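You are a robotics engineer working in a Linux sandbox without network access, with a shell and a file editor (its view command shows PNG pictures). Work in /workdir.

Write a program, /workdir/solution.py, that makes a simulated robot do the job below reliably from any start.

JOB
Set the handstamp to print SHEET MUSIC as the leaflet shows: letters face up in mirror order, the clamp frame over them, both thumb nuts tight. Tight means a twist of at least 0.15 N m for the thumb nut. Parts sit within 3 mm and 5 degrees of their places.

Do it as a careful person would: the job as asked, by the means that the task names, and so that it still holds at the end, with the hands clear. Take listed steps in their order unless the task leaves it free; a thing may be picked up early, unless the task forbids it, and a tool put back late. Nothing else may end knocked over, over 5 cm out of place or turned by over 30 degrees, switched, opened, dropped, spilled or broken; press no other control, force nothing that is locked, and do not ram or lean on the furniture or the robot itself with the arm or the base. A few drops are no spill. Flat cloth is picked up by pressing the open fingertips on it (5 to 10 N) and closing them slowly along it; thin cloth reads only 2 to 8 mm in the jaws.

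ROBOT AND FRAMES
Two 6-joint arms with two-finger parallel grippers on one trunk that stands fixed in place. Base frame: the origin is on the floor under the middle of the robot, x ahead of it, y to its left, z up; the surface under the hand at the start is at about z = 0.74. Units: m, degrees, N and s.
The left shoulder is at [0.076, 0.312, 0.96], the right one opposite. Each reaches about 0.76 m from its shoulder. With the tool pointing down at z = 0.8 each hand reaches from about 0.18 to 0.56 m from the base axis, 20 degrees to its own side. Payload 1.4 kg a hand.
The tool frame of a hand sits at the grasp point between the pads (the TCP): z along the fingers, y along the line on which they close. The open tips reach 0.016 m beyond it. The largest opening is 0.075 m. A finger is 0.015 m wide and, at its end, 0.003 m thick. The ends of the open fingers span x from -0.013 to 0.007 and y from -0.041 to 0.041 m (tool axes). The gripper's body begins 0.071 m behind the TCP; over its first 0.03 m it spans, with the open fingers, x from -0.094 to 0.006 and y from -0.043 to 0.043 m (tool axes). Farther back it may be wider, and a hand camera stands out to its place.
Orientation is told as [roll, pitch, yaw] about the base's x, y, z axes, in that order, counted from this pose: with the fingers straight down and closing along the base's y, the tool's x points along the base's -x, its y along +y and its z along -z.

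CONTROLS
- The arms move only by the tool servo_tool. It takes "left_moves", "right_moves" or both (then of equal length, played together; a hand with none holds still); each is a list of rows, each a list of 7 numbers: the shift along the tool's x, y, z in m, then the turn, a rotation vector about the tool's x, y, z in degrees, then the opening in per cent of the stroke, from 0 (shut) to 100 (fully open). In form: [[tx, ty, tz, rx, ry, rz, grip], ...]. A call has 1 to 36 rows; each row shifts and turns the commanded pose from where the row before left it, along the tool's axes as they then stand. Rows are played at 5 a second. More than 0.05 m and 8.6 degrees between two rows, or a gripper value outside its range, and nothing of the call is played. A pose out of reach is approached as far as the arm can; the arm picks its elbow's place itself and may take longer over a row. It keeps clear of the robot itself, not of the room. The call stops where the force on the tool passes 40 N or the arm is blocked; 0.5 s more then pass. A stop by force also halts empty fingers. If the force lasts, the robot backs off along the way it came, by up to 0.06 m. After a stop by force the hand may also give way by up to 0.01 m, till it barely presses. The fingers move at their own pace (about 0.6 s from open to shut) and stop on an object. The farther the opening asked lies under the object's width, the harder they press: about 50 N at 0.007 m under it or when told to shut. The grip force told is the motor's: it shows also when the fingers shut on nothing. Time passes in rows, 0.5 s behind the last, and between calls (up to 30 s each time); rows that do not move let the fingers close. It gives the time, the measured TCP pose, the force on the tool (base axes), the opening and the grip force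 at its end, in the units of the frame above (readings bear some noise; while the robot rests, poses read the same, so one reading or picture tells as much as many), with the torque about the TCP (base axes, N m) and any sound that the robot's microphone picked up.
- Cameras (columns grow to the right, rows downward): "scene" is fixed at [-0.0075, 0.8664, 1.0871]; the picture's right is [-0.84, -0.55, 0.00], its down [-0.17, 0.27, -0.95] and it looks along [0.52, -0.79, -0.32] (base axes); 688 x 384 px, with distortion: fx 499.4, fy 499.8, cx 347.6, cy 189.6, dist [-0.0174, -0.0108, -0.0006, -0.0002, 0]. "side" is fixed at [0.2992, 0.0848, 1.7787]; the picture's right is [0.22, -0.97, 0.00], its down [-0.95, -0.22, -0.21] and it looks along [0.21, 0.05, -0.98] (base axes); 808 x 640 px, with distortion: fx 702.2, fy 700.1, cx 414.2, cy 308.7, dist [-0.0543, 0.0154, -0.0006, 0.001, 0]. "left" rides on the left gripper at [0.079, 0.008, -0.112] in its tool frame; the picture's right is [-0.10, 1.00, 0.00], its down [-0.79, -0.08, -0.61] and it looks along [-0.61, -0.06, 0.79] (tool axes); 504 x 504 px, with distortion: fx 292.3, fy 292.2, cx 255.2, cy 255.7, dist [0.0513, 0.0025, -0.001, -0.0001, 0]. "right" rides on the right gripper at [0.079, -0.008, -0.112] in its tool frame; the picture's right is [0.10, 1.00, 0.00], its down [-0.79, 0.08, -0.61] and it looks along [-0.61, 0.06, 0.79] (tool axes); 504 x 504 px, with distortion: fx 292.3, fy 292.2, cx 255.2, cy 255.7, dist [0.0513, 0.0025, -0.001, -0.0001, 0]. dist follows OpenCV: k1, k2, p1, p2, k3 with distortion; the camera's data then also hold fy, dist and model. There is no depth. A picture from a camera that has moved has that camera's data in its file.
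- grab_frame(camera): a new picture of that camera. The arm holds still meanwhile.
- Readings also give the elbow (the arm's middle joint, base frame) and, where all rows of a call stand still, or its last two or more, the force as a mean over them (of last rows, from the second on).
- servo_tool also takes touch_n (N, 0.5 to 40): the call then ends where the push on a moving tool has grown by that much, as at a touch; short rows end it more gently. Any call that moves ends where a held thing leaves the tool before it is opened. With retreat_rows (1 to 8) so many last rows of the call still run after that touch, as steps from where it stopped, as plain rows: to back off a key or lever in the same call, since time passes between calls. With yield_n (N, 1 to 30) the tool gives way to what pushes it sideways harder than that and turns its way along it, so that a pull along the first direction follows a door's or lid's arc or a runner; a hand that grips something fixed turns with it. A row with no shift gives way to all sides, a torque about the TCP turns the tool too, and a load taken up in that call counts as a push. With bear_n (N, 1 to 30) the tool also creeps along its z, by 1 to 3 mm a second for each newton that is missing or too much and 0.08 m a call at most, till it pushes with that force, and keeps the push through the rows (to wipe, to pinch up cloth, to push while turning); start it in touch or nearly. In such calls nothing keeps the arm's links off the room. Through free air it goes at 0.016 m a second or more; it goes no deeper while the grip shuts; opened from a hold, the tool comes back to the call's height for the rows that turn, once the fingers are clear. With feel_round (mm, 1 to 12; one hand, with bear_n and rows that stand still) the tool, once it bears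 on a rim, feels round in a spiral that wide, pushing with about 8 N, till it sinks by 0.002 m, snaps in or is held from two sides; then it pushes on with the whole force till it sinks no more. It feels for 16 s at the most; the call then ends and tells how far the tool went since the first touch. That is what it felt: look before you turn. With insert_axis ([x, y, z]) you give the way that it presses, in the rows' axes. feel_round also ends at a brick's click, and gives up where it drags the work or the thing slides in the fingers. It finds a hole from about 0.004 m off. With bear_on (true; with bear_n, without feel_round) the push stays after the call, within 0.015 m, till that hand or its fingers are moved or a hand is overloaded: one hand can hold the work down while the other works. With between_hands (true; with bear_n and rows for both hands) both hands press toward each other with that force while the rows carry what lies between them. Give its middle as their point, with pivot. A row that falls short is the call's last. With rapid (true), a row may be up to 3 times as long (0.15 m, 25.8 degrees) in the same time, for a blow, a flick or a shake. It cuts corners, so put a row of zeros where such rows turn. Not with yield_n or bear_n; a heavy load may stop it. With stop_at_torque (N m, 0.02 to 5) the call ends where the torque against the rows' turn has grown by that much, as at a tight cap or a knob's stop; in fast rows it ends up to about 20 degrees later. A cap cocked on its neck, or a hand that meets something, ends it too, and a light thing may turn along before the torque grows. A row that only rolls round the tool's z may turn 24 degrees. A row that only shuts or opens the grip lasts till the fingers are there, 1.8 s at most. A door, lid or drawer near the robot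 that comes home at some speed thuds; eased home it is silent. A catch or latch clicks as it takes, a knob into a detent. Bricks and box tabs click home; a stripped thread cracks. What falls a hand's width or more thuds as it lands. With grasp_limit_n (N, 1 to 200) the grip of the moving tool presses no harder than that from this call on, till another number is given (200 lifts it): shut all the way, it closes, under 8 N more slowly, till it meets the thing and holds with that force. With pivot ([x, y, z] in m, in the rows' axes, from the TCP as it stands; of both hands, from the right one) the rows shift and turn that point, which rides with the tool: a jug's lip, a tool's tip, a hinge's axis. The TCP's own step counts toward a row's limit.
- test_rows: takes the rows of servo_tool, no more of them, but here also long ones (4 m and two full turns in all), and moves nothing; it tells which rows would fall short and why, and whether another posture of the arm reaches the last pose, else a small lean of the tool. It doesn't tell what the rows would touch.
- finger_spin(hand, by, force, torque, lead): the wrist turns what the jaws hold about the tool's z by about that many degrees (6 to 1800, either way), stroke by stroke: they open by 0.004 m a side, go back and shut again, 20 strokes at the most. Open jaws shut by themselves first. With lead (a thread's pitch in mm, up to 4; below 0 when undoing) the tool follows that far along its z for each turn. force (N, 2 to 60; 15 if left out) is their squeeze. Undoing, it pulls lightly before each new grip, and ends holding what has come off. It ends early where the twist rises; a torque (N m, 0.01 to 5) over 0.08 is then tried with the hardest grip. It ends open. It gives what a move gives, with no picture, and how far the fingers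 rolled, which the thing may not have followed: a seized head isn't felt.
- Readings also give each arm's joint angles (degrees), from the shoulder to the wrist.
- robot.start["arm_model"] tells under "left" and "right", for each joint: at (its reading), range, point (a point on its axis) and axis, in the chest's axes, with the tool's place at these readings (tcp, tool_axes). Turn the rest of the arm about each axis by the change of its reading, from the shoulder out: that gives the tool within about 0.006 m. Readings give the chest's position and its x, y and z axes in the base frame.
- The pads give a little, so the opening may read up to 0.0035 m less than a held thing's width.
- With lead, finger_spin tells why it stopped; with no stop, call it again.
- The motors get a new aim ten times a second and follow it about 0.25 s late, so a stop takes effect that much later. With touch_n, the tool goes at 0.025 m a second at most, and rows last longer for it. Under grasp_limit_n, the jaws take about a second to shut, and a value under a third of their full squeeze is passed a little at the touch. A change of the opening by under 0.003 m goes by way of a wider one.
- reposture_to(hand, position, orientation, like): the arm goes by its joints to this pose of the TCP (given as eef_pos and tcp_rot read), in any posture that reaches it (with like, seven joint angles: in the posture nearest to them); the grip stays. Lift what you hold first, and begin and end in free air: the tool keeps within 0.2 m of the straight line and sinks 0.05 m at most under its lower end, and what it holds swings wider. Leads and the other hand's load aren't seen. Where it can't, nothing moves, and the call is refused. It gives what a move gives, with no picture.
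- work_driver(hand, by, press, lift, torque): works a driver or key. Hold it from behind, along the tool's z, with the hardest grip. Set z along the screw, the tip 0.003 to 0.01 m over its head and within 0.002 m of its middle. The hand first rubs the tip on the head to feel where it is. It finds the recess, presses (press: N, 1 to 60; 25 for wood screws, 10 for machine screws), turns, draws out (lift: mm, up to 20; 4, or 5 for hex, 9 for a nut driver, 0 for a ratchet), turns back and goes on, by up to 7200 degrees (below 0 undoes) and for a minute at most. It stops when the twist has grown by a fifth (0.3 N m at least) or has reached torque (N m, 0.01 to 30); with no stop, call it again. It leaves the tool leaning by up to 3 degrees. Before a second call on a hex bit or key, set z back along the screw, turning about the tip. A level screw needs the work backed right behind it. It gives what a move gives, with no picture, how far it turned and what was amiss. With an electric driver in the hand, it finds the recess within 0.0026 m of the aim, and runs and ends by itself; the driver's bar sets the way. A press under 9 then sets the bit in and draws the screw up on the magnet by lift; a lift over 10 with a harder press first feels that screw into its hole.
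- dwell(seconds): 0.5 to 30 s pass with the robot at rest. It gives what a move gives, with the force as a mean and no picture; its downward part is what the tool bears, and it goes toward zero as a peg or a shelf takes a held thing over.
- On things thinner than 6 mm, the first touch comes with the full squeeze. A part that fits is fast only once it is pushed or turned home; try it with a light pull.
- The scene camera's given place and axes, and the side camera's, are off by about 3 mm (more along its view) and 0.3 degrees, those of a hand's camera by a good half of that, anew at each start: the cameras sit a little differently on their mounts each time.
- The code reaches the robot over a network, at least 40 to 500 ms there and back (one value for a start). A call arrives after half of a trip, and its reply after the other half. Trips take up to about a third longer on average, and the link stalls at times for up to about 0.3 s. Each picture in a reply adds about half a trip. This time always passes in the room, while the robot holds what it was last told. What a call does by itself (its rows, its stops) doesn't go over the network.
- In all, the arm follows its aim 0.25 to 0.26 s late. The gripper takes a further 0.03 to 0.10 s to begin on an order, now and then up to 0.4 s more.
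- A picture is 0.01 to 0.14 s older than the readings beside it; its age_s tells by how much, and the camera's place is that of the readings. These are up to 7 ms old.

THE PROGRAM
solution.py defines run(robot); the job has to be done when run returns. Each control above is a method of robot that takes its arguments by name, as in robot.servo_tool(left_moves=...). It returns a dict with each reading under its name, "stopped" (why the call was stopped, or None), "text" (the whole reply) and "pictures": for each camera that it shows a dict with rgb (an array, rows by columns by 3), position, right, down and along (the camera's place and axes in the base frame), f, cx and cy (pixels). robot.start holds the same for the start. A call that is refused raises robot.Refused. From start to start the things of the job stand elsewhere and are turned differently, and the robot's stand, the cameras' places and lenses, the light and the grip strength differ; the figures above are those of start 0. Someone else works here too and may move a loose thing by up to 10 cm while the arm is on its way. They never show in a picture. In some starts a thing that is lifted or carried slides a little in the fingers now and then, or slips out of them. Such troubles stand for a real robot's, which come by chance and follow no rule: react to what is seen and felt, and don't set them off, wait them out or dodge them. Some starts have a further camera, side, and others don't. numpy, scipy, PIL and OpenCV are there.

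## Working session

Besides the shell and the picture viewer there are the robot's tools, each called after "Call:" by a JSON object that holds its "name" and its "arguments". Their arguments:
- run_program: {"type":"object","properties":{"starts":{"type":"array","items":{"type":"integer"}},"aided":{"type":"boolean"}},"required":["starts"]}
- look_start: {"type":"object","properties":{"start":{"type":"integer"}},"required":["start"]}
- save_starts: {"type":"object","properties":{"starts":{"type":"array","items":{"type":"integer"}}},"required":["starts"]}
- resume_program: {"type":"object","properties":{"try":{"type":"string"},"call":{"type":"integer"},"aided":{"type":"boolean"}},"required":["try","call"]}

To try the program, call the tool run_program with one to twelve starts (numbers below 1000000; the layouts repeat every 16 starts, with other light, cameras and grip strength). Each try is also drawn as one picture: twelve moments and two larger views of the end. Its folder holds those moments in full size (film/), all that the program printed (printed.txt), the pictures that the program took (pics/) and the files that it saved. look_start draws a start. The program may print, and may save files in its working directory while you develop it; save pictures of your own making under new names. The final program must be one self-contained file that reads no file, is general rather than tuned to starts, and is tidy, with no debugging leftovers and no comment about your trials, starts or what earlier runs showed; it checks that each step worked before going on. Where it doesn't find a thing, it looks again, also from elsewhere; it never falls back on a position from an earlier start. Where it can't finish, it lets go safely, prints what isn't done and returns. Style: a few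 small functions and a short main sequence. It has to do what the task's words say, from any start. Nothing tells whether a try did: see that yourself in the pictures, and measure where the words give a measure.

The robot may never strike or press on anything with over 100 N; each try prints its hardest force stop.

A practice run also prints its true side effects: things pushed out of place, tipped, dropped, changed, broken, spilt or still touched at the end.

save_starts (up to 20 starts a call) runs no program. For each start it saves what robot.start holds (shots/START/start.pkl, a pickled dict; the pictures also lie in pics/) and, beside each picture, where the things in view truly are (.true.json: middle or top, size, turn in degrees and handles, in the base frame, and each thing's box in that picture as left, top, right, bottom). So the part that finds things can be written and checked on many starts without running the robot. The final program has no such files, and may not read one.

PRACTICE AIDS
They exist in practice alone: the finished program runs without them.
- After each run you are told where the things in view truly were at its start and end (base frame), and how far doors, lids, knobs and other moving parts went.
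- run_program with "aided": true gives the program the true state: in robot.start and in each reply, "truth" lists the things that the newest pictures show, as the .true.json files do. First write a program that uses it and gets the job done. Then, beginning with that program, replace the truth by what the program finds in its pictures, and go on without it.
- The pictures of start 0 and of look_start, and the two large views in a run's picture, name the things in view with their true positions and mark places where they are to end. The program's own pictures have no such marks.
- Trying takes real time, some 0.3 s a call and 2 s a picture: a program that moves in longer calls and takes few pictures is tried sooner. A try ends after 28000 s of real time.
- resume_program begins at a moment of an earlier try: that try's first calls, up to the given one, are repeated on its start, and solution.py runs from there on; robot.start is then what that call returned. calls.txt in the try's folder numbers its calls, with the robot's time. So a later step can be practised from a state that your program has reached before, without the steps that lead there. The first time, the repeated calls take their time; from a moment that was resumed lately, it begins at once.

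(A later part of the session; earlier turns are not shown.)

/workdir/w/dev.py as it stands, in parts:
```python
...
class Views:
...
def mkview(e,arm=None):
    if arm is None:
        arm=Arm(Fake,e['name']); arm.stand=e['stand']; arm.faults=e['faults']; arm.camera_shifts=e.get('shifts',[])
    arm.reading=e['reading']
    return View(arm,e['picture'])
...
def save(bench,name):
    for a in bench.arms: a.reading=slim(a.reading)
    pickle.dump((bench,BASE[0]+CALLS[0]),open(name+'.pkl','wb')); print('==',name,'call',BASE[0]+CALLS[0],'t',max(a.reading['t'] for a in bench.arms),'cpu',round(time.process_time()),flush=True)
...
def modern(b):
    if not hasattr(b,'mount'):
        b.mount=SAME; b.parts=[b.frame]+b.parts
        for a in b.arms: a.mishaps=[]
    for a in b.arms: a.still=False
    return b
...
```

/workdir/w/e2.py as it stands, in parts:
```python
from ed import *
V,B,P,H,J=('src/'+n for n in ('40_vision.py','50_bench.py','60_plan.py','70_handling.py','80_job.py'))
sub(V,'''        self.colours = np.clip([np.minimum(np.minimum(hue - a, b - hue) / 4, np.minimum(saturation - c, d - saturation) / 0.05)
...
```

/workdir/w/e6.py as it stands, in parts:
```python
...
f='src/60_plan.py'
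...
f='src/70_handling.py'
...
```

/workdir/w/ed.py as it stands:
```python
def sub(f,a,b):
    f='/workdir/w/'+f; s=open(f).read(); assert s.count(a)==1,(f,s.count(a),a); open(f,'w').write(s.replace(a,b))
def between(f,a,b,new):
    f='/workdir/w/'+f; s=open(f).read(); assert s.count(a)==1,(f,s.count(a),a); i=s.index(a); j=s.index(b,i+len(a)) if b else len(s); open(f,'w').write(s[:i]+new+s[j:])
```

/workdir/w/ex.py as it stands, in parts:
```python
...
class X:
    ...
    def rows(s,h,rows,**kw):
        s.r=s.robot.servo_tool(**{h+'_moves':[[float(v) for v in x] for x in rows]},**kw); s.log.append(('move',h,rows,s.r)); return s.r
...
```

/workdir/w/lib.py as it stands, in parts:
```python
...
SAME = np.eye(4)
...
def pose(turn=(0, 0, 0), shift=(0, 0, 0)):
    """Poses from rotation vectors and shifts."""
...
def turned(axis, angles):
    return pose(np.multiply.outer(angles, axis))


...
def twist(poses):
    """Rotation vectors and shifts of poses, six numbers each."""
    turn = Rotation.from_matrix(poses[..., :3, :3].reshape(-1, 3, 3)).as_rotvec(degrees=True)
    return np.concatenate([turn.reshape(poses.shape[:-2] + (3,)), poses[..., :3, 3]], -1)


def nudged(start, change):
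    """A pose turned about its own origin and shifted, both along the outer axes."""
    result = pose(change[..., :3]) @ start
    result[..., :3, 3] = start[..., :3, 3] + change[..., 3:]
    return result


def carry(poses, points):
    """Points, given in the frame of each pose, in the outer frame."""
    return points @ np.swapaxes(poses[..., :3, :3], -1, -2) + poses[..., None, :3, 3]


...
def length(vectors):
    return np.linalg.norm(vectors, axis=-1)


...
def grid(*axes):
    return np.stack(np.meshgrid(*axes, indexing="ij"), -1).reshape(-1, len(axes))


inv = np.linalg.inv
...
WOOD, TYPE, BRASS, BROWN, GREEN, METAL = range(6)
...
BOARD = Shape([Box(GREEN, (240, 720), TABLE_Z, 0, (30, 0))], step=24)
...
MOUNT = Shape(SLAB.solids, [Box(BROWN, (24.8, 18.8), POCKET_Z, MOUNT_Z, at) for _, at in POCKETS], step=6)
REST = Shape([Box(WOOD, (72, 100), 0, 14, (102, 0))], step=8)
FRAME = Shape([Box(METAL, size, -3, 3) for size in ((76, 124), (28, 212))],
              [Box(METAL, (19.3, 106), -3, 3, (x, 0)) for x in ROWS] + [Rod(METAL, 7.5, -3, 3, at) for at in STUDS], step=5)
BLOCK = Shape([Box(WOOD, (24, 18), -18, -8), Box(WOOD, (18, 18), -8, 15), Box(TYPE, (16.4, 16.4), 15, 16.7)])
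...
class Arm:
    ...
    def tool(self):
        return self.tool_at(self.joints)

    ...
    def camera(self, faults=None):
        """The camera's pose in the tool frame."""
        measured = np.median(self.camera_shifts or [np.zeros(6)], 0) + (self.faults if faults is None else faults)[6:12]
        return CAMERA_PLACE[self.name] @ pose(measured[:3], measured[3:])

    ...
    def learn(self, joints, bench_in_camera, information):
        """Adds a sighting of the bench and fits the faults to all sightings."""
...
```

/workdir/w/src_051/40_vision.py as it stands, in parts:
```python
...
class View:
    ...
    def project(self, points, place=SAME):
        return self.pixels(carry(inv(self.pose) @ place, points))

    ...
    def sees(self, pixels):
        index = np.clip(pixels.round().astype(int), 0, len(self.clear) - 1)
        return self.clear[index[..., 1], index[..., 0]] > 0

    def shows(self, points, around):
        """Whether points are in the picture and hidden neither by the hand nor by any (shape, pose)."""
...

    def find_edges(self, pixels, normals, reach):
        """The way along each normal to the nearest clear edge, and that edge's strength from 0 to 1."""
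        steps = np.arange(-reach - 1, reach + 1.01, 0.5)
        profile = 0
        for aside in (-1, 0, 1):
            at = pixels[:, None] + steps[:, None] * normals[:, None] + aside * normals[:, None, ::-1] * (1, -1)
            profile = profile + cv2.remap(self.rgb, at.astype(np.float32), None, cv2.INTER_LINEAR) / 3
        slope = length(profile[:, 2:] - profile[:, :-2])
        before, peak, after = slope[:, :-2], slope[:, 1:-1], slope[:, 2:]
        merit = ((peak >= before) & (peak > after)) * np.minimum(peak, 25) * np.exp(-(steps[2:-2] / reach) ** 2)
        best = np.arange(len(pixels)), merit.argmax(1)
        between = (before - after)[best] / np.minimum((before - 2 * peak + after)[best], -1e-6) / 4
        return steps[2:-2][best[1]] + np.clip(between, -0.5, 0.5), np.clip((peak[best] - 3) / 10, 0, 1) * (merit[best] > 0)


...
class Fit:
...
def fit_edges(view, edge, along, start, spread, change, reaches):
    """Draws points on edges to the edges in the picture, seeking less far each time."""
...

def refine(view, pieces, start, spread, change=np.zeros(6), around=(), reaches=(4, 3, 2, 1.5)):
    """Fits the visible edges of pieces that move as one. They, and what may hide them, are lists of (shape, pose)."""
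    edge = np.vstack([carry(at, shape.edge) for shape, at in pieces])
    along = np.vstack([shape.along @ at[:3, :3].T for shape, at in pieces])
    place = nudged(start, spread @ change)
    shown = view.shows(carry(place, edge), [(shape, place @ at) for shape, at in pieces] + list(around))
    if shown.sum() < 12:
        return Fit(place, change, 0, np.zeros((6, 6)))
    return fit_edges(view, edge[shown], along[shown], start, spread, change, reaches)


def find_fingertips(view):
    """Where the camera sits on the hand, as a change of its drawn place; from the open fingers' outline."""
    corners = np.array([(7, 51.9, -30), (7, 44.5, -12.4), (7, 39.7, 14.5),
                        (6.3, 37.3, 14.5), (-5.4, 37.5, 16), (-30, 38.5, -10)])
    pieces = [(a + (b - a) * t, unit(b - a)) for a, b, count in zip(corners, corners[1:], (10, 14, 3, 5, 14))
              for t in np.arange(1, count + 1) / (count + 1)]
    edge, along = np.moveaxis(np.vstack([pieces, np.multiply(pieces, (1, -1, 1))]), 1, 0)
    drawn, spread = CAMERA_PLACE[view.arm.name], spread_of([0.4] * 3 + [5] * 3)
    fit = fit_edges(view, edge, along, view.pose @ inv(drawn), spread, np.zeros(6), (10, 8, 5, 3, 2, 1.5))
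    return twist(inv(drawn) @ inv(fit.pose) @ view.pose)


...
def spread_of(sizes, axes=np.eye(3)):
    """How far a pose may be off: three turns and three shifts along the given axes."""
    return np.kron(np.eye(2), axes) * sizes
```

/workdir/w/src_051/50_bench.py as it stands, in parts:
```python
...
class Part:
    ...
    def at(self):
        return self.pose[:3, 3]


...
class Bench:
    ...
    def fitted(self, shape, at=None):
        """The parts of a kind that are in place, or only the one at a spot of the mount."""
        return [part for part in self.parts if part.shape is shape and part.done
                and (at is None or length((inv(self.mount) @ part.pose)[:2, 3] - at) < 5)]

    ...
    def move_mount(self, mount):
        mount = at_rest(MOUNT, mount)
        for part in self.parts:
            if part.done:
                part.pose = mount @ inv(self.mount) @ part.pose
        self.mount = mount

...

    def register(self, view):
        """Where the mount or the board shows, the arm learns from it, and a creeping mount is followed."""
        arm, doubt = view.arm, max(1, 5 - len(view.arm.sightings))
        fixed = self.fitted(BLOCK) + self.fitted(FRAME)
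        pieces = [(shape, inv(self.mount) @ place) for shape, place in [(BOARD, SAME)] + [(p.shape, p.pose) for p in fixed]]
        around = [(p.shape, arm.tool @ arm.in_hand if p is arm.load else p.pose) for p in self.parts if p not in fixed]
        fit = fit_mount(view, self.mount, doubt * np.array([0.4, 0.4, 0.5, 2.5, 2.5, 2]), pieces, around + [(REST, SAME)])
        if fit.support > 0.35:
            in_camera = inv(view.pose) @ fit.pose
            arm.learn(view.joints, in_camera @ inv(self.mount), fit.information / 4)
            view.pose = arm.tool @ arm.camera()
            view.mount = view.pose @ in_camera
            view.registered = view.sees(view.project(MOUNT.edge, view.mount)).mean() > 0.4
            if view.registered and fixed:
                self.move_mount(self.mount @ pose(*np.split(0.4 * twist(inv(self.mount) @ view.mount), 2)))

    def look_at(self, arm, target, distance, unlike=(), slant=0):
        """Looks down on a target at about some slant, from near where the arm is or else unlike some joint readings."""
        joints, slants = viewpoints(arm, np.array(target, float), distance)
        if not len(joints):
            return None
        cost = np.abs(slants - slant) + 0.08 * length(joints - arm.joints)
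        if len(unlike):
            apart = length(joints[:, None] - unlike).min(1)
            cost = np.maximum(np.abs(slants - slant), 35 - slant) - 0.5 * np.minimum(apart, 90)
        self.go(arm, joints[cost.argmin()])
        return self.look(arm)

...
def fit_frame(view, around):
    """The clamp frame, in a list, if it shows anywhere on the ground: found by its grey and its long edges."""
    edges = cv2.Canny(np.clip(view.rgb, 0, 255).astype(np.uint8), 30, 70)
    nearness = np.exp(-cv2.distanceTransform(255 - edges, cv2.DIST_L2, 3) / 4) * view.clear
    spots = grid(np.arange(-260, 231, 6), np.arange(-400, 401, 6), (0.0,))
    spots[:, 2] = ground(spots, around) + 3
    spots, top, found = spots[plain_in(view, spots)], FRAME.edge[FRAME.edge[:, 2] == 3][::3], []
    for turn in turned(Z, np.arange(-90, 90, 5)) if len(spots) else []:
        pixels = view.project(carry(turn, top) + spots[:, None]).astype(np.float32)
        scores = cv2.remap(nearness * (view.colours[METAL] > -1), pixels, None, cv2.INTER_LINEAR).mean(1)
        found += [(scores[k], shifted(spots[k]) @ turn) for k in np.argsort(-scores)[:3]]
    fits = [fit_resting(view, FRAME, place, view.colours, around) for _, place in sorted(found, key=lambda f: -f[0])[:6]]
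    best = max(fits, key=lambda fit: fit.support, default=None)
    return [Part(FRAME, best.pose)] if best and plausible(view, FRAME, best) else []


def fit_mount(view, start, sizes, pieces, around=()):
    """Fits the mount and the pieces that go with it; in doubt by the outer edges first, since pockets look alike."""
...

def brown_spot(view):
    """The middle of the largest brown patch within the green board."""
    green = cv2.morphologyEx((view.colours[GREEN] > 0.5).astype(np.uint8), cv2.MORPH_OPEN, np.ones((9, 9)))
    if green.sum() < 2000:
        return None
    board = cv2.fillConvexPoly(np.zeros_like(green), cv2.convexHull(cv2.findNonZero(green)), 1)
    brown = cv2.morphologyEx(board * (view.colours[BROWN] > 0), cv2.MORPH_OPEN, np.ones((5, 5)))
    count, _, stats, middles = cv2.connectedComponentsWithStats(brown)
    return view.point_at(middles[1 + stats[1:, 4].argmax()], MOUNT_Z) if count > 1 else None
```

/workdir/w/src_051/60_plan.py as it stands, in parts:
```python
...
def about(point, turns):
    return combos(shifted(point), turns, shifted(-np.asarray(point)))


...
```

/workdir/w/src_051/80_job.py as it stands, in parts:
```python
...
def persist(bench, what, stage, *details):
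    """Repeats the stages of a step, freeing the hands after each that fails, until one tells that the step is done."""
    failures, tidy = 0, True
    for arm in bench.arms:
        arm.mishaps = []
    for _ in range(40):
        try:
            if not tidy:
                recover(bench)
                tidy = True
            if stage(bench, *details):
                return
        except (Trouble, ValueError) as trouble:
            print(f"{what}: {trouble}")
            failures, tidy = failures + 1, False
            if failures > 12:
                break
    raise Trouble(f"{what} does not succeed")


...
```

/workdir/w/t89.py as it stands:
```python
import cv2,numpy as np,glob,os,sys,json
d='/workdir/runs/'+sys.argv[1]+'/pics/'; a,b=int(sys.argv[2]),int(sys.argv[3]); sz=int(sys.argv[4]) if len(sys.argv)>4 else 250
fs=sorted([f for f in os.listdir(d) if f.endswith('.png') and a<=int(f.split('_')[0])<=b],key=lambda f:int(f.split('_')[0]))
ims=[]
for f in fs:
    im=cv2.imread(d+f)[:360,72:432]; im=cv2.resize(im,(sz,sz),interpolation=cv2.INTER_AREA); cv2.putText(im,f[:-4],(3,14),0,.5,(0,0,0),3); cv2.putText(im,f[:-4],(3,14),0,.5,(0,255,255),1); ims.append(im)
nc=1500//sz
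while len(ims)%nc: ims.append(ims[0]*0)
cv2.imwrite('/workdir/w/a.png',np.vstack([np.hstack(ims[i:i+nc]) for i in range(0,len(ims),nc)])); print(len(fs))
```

View /workdir/w/b.png

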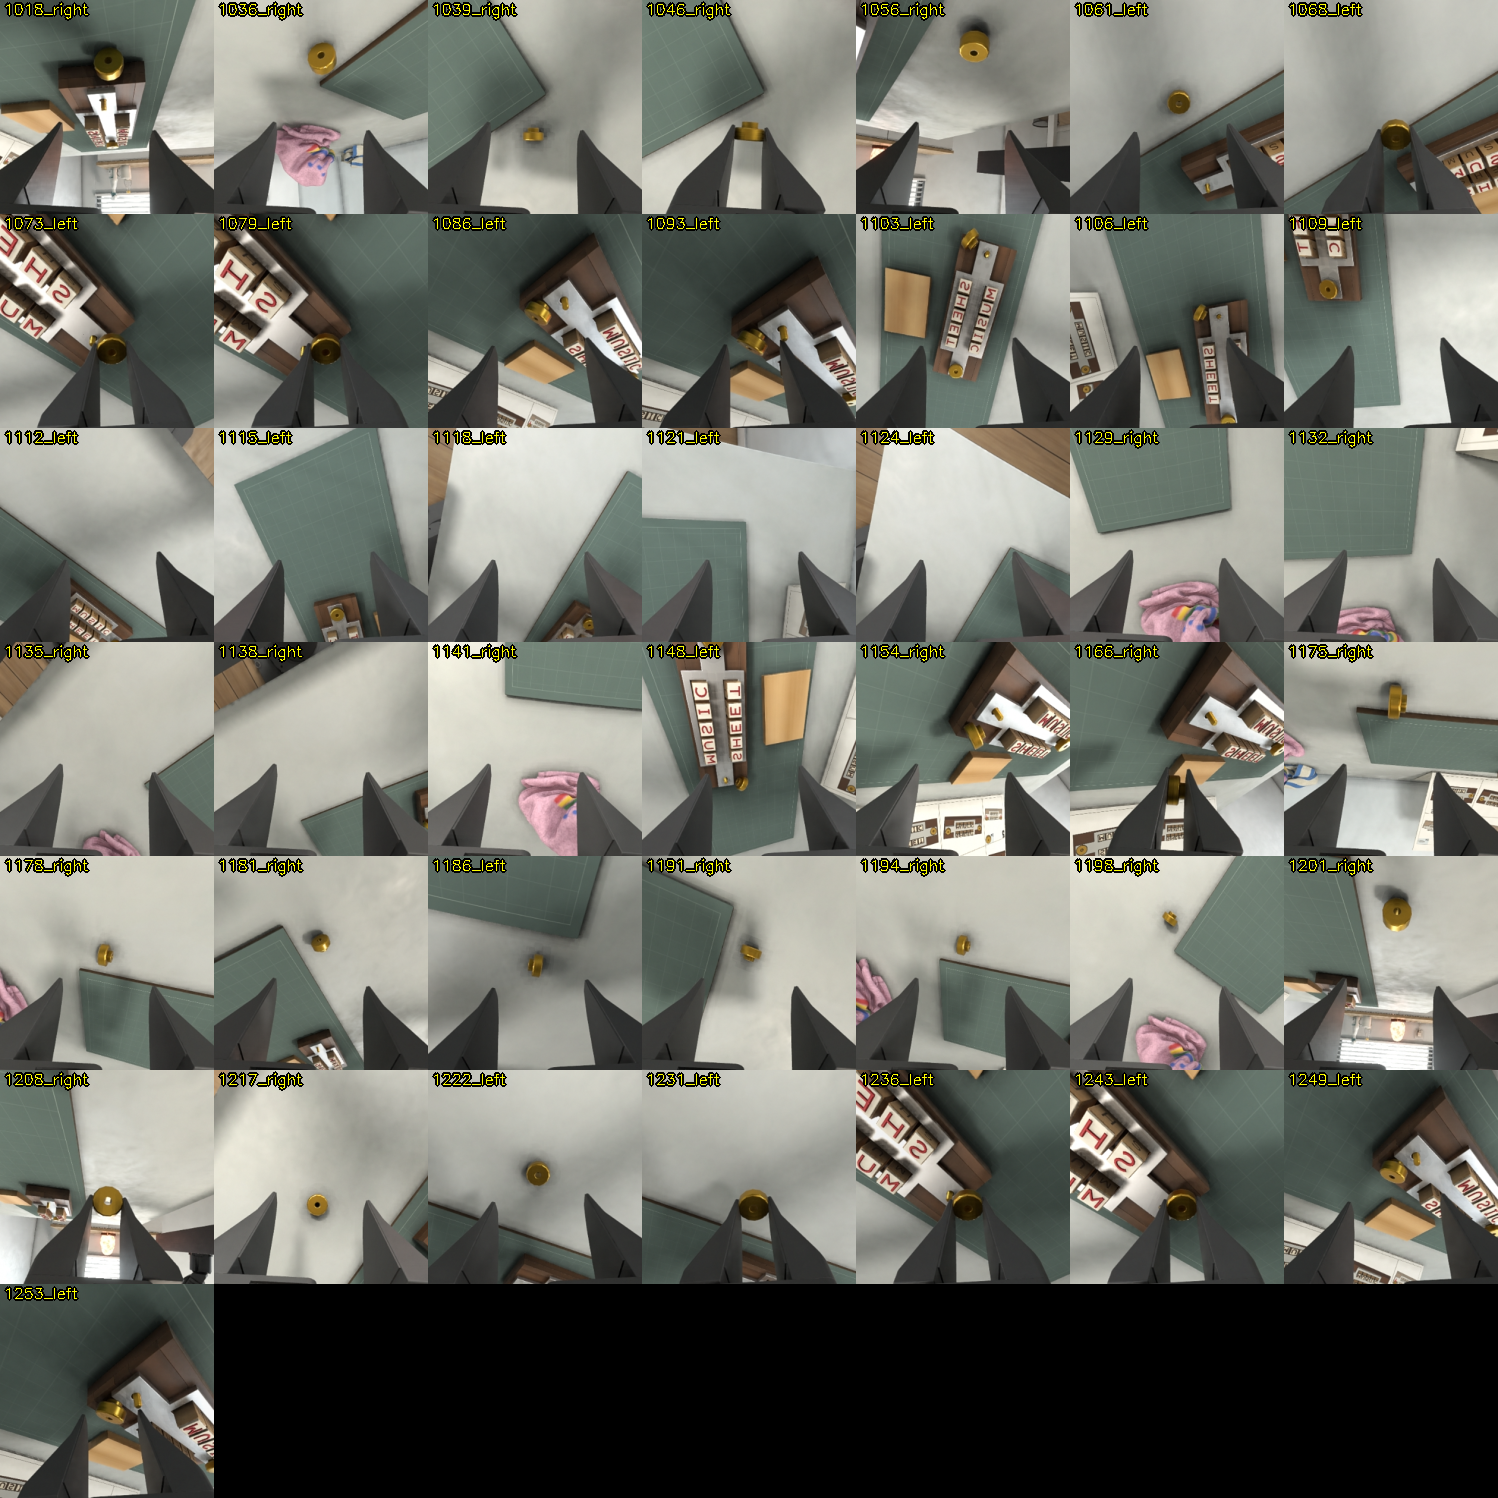

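View /workdir/w/a.png

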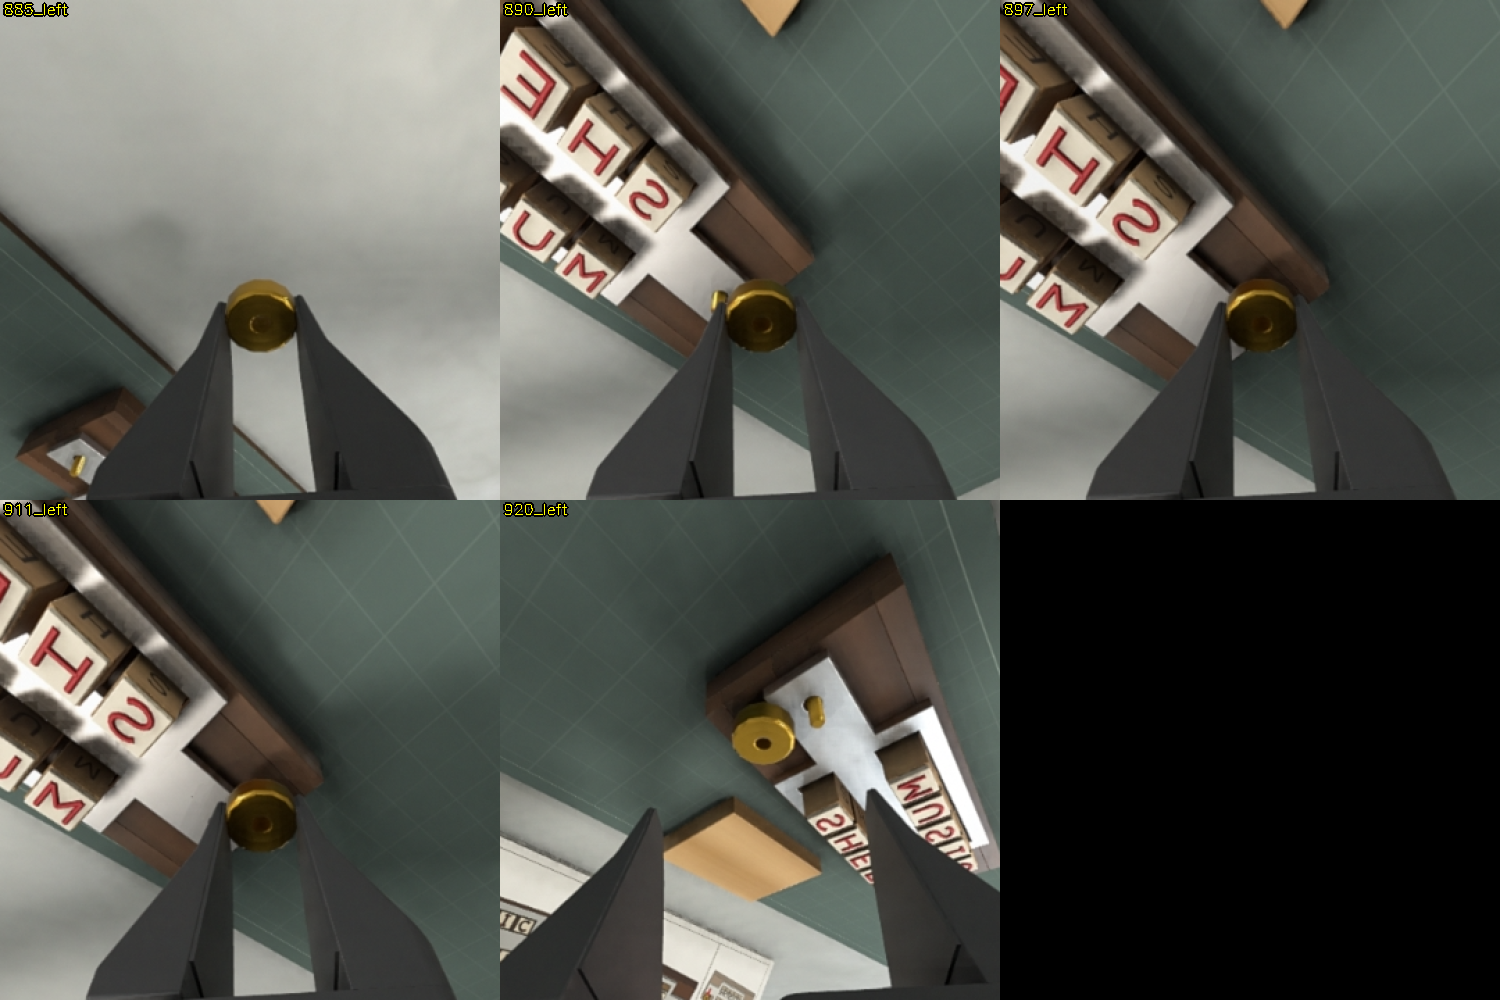

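```bash
cd /workdir/w; sed -n 1,38p dev.py; grep -n "def modern" -A16 dev.py; cat ../stub2.py | head -70
```

```text
"""dev harness: logs every View, draws overlays"""
import pickle,time,sys,os,copy,json,glob
import lib
from lib import *
np.set_printoptions(precision=2,suppress=True,linewidth=170)
LOG=[]; CALLS=[0]; TRUTH=[None]
class Rob:
    def __init__(s,robot): s._r=robot; s.start=robot.start; s.Refused=robot.Refused
    def __getattr__(s,n):
        if n.startswith('_'): raise AttributeError(n)
        f=getattr(s._r,n)
        def g(**k):
            CALLS[0]+=1; r=f(**k)
            for l in r.get('text','').splitlines():
                if any(w in l for w in ('thud','click','crack','sound','heard')): print(now(),'SOUND',l[:120],flush=True)
            pickle.dump((BASE[0]+CALLS[0],n,k,slim(r),BENCH[0] and [(a.told.copy(),a.aim) for a in BENCH[0].arms]),open('calls.pkl','ab'))
            if 'truth' in r: TRUTH[0]=r['truth']
            if r.get('stopped') and 'torque grew' not in r['stopped']: print(now(),'STOP',r['stopped'][:110],flush=True)
            return r
        return g
    def __getstate__(s): return {}
_init=View.__init__
def slim(r): return {k:v for k,v in r.items() if k not in('pictures','arm_model','text')}
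def logged(s,arm,picture):
    _init(s,arm,picture); s.no=len(LOG)
    os.makedirs('views',exist_ok=True); LOG.append(0)
    pickle.dump(dict(call=BASE[0]+CALLS[0],name=arm.name,reading=slim(arm.reading),picture=picture,stand=arm.stand.copy(),faults=arm.faults.copy(),shifts=list(arm.camera_shifts),
        load=arm.load and (kind(arm.load.shape),arm.in_hand.copy()),bench=BENCH[0]),open(f'views/{s.no}.pkl','wb'))
BENCH=[None]
class Views:
    def __init__(s,run): s.d=glob.glob(f'/workdir/runs/{run}')[0]; s.old=pickle.load(open(s.d+'/views.pkl','rb')) if os.path.exists(s.d+'/views.pkl') else None
    def __len__(s): return len(s.old or os.listdir(s.d+'/views'))
    def __getitem__(s,k): return s.old[k] if s.old else pickle.load(open(f'{s.d}/views/{k%len(s)}.pkl','rb'))
def kind(s): return [n for n in 'BOARD MOUNT REST FRAME BLOCK NUT STUD SLAB'.split() if getattr(lib,n) is s][0]
def record(): View.__init__=logged
def dump(): pass
class Fake:
    start={'chest position':[0,0,.96],**{n+k:v for n in ('left','right') for k,v in (('_eef_pos',[.3,0,1.]),('_tcp_rot',[0,0,0.]))}}
82:def modern(b):
83-    if not hasattr(b,'mount'):
84-        b.mount=SAME; b.parts=[b.frame]+b.parts
85-        for a in b.arms: a.mishaps=[]
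86-    for a in b.arms: a.still=False
87-    return b
88-def show(bench,n):
89-    T=truth(n)
90-    for q in bench.parts:
91-        t=min(T,key=lambda t:length(t['at']-q.at))
92-        print(' ',kind(q.shape),q.letter,t['name'][:9],(q.at-t['at']).round(1),'tilt %.0f/%d'%(angle_between(q.pose[:3,2],Z),t['tilt']))
93-def F(arm): return f"F{arm.read('ft_force')} M{arm.read('moment')} op {arm.opening:.1f} t {arm.reading['t']} {arm.reading['stopped']}"
94-def prepare(robot,n):
95-    b=Bench(robot); t0=time.time()
96-    for a in b.arms:
97-        b.calibrate(a); print(a.name,len(a.sightings),a.faults[:6],a.stand[:3,3]+a.faults[15:],a.reading['t'],len(LOG),round(time.time()-t0))
98-    b.survey(); print('survey',len(LOG),round(time.time()-t0))
import sys
lib=open('/workdir/w/lib.py').read(); dev=open('/workdir/w/dev.py').read()
open('/workdir/solution.py','w').write(f"""import os; os.environ['OMP_NUM_THREADS']='1'; os.environ['OPENBLAS_NUM_THREADS']='1'
import sys, types
LIB={lib!r}
DEV={dev!r}
for name, source in (('lib', LIB), ('dev', DEV)):
    sys.modules[name] = types.ModuleType(name); exec(source, sys.modules[name].__dict__)
def run(robot): sys.modules['dev'].full(robot)
""")
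```

```bash
cd /workdir/w; cat > e3.py <<'EOF'
from ed import *
V,B,P,H,J=('src/'+n for n in ('40_vision.py','50_bench.py','60_plan.py','70_handling.py','80_job.py'))
sub(V,'''    def find_edges(self, pixels, normals, reach):''','''    def edge_nearness(self):
        """A map that is 1 on the picture's edges and fades away from them."""
        edges = cv2.Canny(np.clip(self.rgb, 0, 255).astype(np.uint8), 30, 70)
        return np.exp(-cv2.distanceTransform(255 - edges, cv2.DIST_L2, 3) / 4) * self.clear

    def find_edges(self, pixels, normals, reach):''')
between(V,'def refine(','def find_fingertips','''def visible_edges(view, pieces, place, around):
    """Points on the edges that show of pieces, and the edges' directions. Pieces, and what is around, are (shape, pose)."""
    edge = np.vstack([carry(at, shape.edge) for shape, at in pieces])
    along = np.vstack([shape.along @ at[:3, :3].T for shape, at in pieces])
    shown = view.shows(carry(place, edge), [(shape, place @ at) for shape, at in pieces] + list(around))
    return edge[shown], along[shown]


def refine(view, pieces, start, spread, change=np.zeros(6), around=(), reaches=(4, 3, 2, 1.5)):
    """Fits the visible edges of pieces that move as one."""
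    place = nudged(start, spread @ change)
    edge, along = visible_edges(view, pieces, place, around)
    if len(edge) < 12:
        return Fit(place, change, 0, np.zeros((6, 6)))
    return fit_edges(view, edge, along, start, spread, change, reaches)


''')
sub(B,'''    edges = cv2.Canny(np.clip(view.rgb, 0, 255).astype(np.uint8), 30, 70)
    nearness = np.exp(-cv2.distanceTransform(255 - edges, cv2.DIST_L2, 3) / 4) * view.clear
''','''    nearness = view.edge_nearness() * (view.colours[METAL] > -1)
''')
sub(B,'''cv2.remap(nearness * (view.colours[METAL] > -1), pixels''','''cv2.remap(nearness, pixels''')
sub(B,'''def brown_spot(view):''','''def fit_pushed_mount(view, start, pieces, around):
    """Fits the mount and the pieces on it where it may have been pushed or twisted well away from a pose."""
    pieces = [(MOUNT, SAME)] + pieces
    edge = visible_edges(view, pieces, start, around)[0]
    ticks = np.arange(-20, 21, 2)
    places = nudged(start, grid((0,), (0,), np.arange(-12, 13, 1.5), ticks, ticks, (0,)))
    pixels = view.project(edge[::len(edge) // 150 + 1], places).astype(np.float32)
    likeliest = places[np.argsort(-cv2.remap(view.edge_nearness(), pixels, None, cv2.INTER_LINEAR).sum(1))[:8]]
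    fits = [refine(view, pieces, place, spread_of([0.4, 0.4, 2, 3, 3, 2]), around=around) for place in likeliest]
    return max(fits, key=lambda fit: fit.support)


def brown_spot(view):''')
EOF
python3 e3.py; python3 build.py; cat > t90.py <<'EOF'
from dev import *
R=np.random.default_rng(1); rows=[]; t0=time.time()
for n in map(int,sys.argv[1:]):
    V=Views(f'050_start{n}')
    for k in range(40,len(V)):
        e=V[k]; b=modern(e['bench']); v=None
        if not b.fitted(FRAME) and k%6 or b.fitted(FRAME) and not e['load'] and k%2 or e['load'] and e['load'][0]=='FRAME': continue
        arm=[a for a in b.arms if a.name==e['name']][0]; v=mkview(e,arm)
        fixed=b.fitted(BLOCK)+b.fitted(FRAME)
        if not fixed: continue
        shown=v.sees(v.project(MOUNT.edge,b.mount)).mean()
        if shown<0.15: continue
        pieces=[(p.shape,inv(b.mount)@p.pose) for p in fixed]
        around=[(p.shape,arm.tool@arm.in_hand if p is arm.load else p.pose) for p in b.parts if p not in fixed]+[(REST,SAME)]
        sz=[.4,.4,.5,2.5,2.5,2]
        f0=fit_mount(v,b.mount,sz,pieces+[(BOARD,inv(b.mount))],around)
        err=lambda f:length(carry(f.pose,[(0,92,42),(0,-92,42)])-carry(f0.pose,[(0,92,42),(0,-92,42)])).max()
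        w0=fit_pushed_mount(v,b.mount,pieces,around)
        M=about((0,R.choice([92,-92]),0),turned(Z,R.choice([-1,1])*R.uniform(2,8)))[0]@b.mount
        f1=fit_mount(v,M,sz,pieces+[(BOARD,inv(M))],around); t1=time.time(); w1=fit_pushed_mount(v,M,pieces,around)
        rows.append((n,k,len(fixed),shown,bool(e['load']),f0.support,w0.support,err(w0),f1.support,err(f1),w1.support,err(w1),time.time()-t1))
np.set_printoptions(threshold=10**6); A=np.array(rows,float); np.save('t90.npy',A)
for r in A: print('%d %3d n%2d sh%.2f L%d | s%.2f wide s%.2f e%4.1f | moved s%.2f e%4.1f wide s%.2f e%4.1f  %.1fs'%tuple(r))
print(time.time()-t0)
EOF
OMP_NUM_THREADS=1 timeout 500 python3 t90.py 37 46
```

```text
1810 lines
37  42 n 1 sh0.80 L1 | s0.65 wide s0.66 e 0.7 | moved s0.19 e25.8 wide s0.66 e 0.7  0.3s
37  54 n 4 sh0.86 L0 | s0.60 wide s0.61 e 0.2 | moved s0.15 e23.8 wide s0.61 e 0.1  0.5s
37  66 n 6 sh0.69 L1 | s0.53 wide s0.53 e 0.5 | moved s0.19 e13.9 wide s0.54 e 0.6  0.8s
37  72 n 8 sh0.53 L0 | s0.54 wide s0.57 e 4.7 | moved s0.41 e 8.4 wide s0.40 e19.9  0.6s
37  78 n 9 sh0.59 L1 | s0.50 wide s0.50 e 0.1 | moved s0.48 e 0.2 wide s0.49 e 0.2  0.8s
37  86 n11 sh0.81 L0 | s0.49 wide s0.48 e 0.1 | moved s0.19 e18.3 wide s0.48 e 0.1  1.6s
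37  88 n11 sh0.64 L0 | s0.50 wide s0.52 e 0.1 | moved s0.11 e23.6 wide s0.52 e 0.2  1.3s
37  90 n11 sh0.63 L1 | s0.51 wide s0.50 e 0.4 | moved s0.15 e13.2 wide s0.50 e 0.3  1.4s
37  91 n11 sh0.75 L1 | s0.42 wide s0.41 e 0.1 | moved s0.18 e13.2 wide s0.41 e 0.1  1.1s
37  92 n11 sh0.65 L1 | s0.40 wide s0.41 e 0.2 | moved s0.22 e 8.6 wide s0.41 e 0.2  1.3s
37  94 n11 sh0.59 L0 | s0.42 wide s0.41 e 0.5 | moved s0.40 e 2.9 wide s0.41 e 0.5  1.2s
37  96 n11 sh0.60 L0 | s0.41 wide s0.41 e 0.5 | moved s0.13 e25.7 wide s0.41 e 0.5  1.1s
37  98 n11 sh0.60 L0 | s0.42 wide s0.42 e 1.6 | moved s0.12 e19.9 wide s0.42 e 1.5  1.2s
37 100 n11 sh0.59 L0 | s0.42 wide s0.41 e 1.4 | moved s0.21 e 8.8 wide s0.41 e 1.4  1.3s
37 102 n11 sh0.60 L0 | s0.41 wide s0.42 e 1.5 | moved s0.15 e24.5 wide s0.42 e 1.6  1.3s
37 104 n11 sh0.60 L0 | s0.40 wide s0.41 e 1.2 | moved s0.26 e 5.9 wide s0.40 e 1.3  1.2s
37 106 n11 sh0.60 L0 | s0.41 wide s0.43 e 1.3 | moved s0.16 e25.2 wide s0.42 e 1.4  1.2s
37 108 n11 sh0.60 L0 | s0.42 wide s0.45 e 2.0 | moved s0.16 e26.0 wide s0.45 e 2.0  1.3s
37 112 n11 sh0.78 L1 | s0.49 wide s0.49 e 0.1 | moved s0.18 e14.0 wide s0.49 e 0.6  1.4s
37 113 n11 sh0.76 L1 | s0.48 wide s0.48 e 0.4 | moved s0.47 e 0.5 wide s0.48 e 0.3  1.7s
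37 114 n11 sh0.76 L1 | s0.48 wide s0.48 e 0.1 | moved s0.10 e23.2 wide s0.48 e 0.1  1.5s
37 115 n11 sh0.72 L1 | s0.53 wide s0.53 e 0.1 | moved s0.52 e 0.2 wide s0.52 e 0.2  1.4s
37 116 n11 sh0.74 L0 | s0.42 wide s0.42 e 0.3 | moved s0.16 e17.8 wide s0.42 e 0.2  0.9s
37 118 n11 sh0.61 L0 | s0.41 wide s0.40 e 0.3 | moved s0.23 e23.5 wide s0.33 e 0.5  0.7s
37 120 n11 sh0.61 L0 | s0.42 wide s0.41 e 0.2 | moved s0.16 e23.0 wide s0.30 e 5.6  0.7s
37 122 n11 sh0.61 L0 | s0.42 wide s0.41 e 0.1 | moved s0.16 e21.3 wide s0.42 e 0.2  0.8s
37 124 n11 sh0.61 L0 | s0.41 wide s0.41 e 0.1 | moved s0.17 e20.5 wide s0.40 e 0.1  0.9s
37 126 n11 sh0.62 L0 | s0.43 wide s0.41 e 0.1 | moved s0.39 e 0.5 wide s0.41 e 0.2  1.0s
37 128 n11 sh0.62 L0 | s0.42 wide s0.41 e 0.3 | moved s0.17 e23.7 wide s0.41 e 0.2  0.7s
37 130 n11 sh0.61 L0 | s0.42 wide s0.41 e 0.1 | moved s0.24 e11.3 wide s0.37 e 0.7  0.7s
37 132 n11 sh0.97 L0 | s0.58 wide s0.57 e 0.4 | moved s0.55 e 0.5 wide s0.57 e 0.4  1.5s
46  48 n 1 sh0.97 L0 | s0.56 wide s0.56 e 1.5 | moved s0.33 e22.4 wide s0.55 e 1.2  0.3s
46  60 n 3 sh0.77 L1 | s0.54 wide s0.53 e 0.3 | moved s0.18 e11.6 wide s0.52 e 0.3  0.4s
46  72 n 5 sh0.61 L1 | s0.36 wide s0.52 e 4.8 | moved s0.24 e 8.4 wide s0.52 e 4.8  0.6s
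46  84 n 7 sh0.72 L1 | s0.48 wide s0.48 e 0.3 | moved s0.19 e19.0 wide s0.47 e 0.2  0.8s
46  96 n10 sh0.80 L0 | s0.44 wide s0.45 e 0.2 | moved s0.21 e13.7 wide s0.44 e 0.5  1.4s
46 102 n11 sh0.96 L0 | s0.43 wide s0.44 e 1.0 | moved s0.27 e14.6 wide s0.43 e 1.0  1.7s
46 104 n11 sh0.78 L0 | s0.52 wide s0.52 e 0.4 | moved s0.49 e 1.1 wide s0.51 e 0.4  1.2s
46 106 n11 sh0.48 L1 | s0.44 wide s0.44 e 0.4 | moved s0.25 e24.6 wide s0.43 e 0.5  0.8s
46 107 n11 sh0.59 L1 | s0.47 wide s0.47 e 0.3 | moved s0.16 e22.3 wide s0.47 e 0.2  0.8s
46 108 n11 sh0.52 L1 | s0.48 wide s0.48 e 0.9 | moved s0.47 e 0.6 wide s0.48 e 0.6  0.7s
46 109 n11 sh0.51 L1 | s0.46 wide s0.46 e 1.2 | moved s0.45 e 0.1 wide s0.45 e 1.1  0.8s
46 110 n11 sh0.53 L0 | s0.38 wide s0.36 e 0.3 | moved s0.33 e 1.0 wide s0.36 e 0.5  1.2s
46 112 n11 sh0.52 L0 | s0.34 wide s0.36 e 1.6 | moved s0.32 e 0.5 wide s0.32 e 0.2  1.1s
46 114 n11 sh0.53 L0 | s0.35 wide s0.36 e 1.4 | moved s0.14 e12.6 wide s0.35 e 0.3  1.1s
46 116 n11 sh0.53 L0 | s0.34 wide s0.36 e 1.8 | moved s0.31 e 0.8 wide s0.36 e 1.8  1.0s
46 118 n11 sh0.52 L0 | s0.35 wide s0.35 e 0.4 | moved s0.34 e 0.3 wide s0.35 e 0.5  1.0s
46 120 n11 sh0.52 L0 | s0.36 wide s0.37 e 0.3 | moved s0.12 e14.2 wide s0.37 e 0.3  1.2s
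46 122 n11 sh0.53 L0 | s0.37 wide s0.37 e 0.5 | moved s0.12 e18.6 wide s0.37 e 0.5  1.2s
46 124 n11 sh0.52 L0 | s0.38 wide s0.39 e 0.6 | moved s0.12 e20.4 wide s0.39 e 0.7  1.1s
46 126 n11 sh0.82 L0 | s0.43 wide s0.42 e 0.4 | moved s0.20 e15.0 wide s0.41 e 0.5  1.5s
46 130 n11 sh0.80 L1 | s0.40 wide s0.41 e 0.5 | moved s0.20 e12.8 wide s0.42 e 0.3  1.4s
46 131 n11 sh0.71 L1 | s0.40 wide s0.40 e 0.3 | moved s0.39 e 0.8 wide s0.40 e 0.1  1.4s
46 132 n11 sh0.83 L0 | s0.40 wide s0.39 e 0.5 | moved s0.20 e10.8 wide s0.39 e 0.2  1.4s
46 134 n11 sh0.74 L0 | s0.43 wide s0.44 e 1.7 | moved s0.36 e 5.0 wide s0.44 e 1.6  1.1s
46 136 n11 sh0.73 L0 | s0.44 wide s0.43 e 0.1 | moved s0.44 e 2.1 wide s0.43 e 0.1  1.1s
46 138 n11 sh0.73 L0 | s0.44 wide s0.43 e 0.2 | moved s0.23 e21.7 wide s0.43 e 0.1  1.1s
46 140 n11 sh0.74 L0 | s0.45 wide s0.43 e 1.9 | moved s0.44 e 0.3 wide s0.45 e 0.3  1.1s
46 142 n11 sh0.73 L0 | s0.42 wide s0.42 e 0.4 | moved s0.21 e11.8 wide s0.42 e 0.4  1.1s
46 144 n11 sh0.71 L0 | s0.41 wide s0.41 e 0.2 | moved s0.23 e15.0 wide s0.41 e 0.4  1.1s
46 146 n11 sh0.73 L0 | s0.45 wide s0.45 e 0.1 | moved s0.22 e23.9 wide s0.43 e 1.5  1.2s
46 148 n11 sh0.74 L0 | s0.45 wide s0.42 e 0.2 | moved s0.24 e11.8 wide s0.45 e 0.2  1.1s
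46 150 n11 sh0.74 L0 | s0.45 wide s0.44 e 0.1 | moved s0.24 e12.0 wide s0.44 e 0.1  1.3s
46 152 n11 sh0.74 L0 | s0.44 wide s0.44 e 0.7 | moved s0.44 e 0.7 wide s0.44 e 0.4  1.1s
46 154 n11 sh0.73 L0 | s0.45 wide s0.45 e 0.2 | moved s0.44 e 0.4 wide s0.45 e 0.2  1.1s
46 156 n11 sh0.78 L0 | s0.40 wide s0.38 e 1.0 | moved s0.20 e16.6 wide s0.38 e 0.8  1.4s
336.42576599121094
```

```bash
cd /workdir/w; cat > e4.py <<'EOF'
from ed import *
V,B,P,H,J=('src/'+n for n in ('40_vision.py','50_bench.py','60_plan.py','70_handling.py','80_job.py'))
between(B,'    def register(self, view):','    def look_at(','''    def register(self, view):
        """Where the mount or the board shows, the arm learns from it, and a mount that creeps or is pushed is followed."""
        arm, sizes = view.arm, max(1, 5 - len(view.arm.sightings)) * np.array([0.4, 0.4, 0.5, 2.5, 2.5, 2])
        fixed = self.fitted(BLOCK) + self.fitted(FRAME)
        pieces = [(p.shape, inv(self.mount) @ p.pose) for p in fixed]
        around = [(p.shape, arm.tool @ arm.in_hand if p is arm.load else p.pose) for p in self.parts if p not in fixed]
        fit = fit_mount(view, self.mount, sizes, [(BOARD, inv(self.mount))] + pieces, around + [(REST, SAME)])
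        in_sight = view.sees(view.project(MOUNT.edge, self.mount)).mean() > 0.4
        pushed = fixed and in_sight and fit.support < 0.42 and fit_pushed_mount(view, self.mount, pieces, around)
        if pushed and pushed.support > max(fit.support + 0.1, 0.33):
            self.move_mount(pushed.pose)
            view.mount, view.registered = pushed.pose, True
        elif fit.support > 0.35:
            in_camera = inv(view.pose) @ fit.pose
            arm.learn(view.joints, in_camera @ inv(self.mount), fit.information / 4)
            view.pose = arm.tool @ arm.camera()
            view.mount, view.registered = view.pose @ in_camera, in_sight
            if in_sight and fixed:
                self.move_mount(self.mount @ pose(*np.split(0.4 * twist(inv(self.mount) @ view.mount), 2)))

''')
sub(B,'ticks = np.arange(-20, 21, 2)','ticks = np.arange(-24, 25, 2)')
sub(B,'''    edge = visible_edges(view, pieces, start, around)[0]
''','''    edge = visible_edges(view, pieces, start, around)[0]
    if len(edge) < 100:
        return None
''')
sub(J,'for _ in range(40):','for _ in range(60):')
sub(J,'failures > 12','failures > 20')
EOF
python3 e4.py; python3 build.py; cd ../runs/051_start59; ls pics | grep png | sort -n | tail -75 | tr '\n' ' '; cd /workdir/w; python3 t89.py 051_start59 545 640 300
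```

```text
1816 lines
458_right.png 473_right.png 476_right.png 485_right.png 489_right.png 504_right.png 508_right.png 520_right.png 523_right.png 539_right.png 544_left.png 553_left.png 556_left.png 570_left.png 575_right.png 582_right.png 592_right.png 596_right.png 603_right.png 606_right.png 622_right.png 625_right.png 628_right.png 631_right.png 640_right.png 645_right.png 656_right.png 665_right.png 668_right.png 673_left.png 676_left.png 680_left.png 683_left.png 693_left.png 698_left.png 706_left.png 712_left.png 717_left.png 725_left.png 732_left.png 739_left.png 747_left.png 754_left.png 761_left.png 769_left.png 777_left.png 784_left.png 791_left.png 799_left.png 806_left.png 813_left.png 820_left.png 837_left.png 842_right.png 845_right.png 853_right.png 858_right.png 867_right.png 873_right.png 879_right.png 886_right.png 894_right.png 901_right.png 908_right.png 916_right.png 923_right.png 930_right.png 937_right.png 945_right.png 952_right.png 959_right.png 966_right.png 973_right.png 981_right.png 992_right.png 14
```

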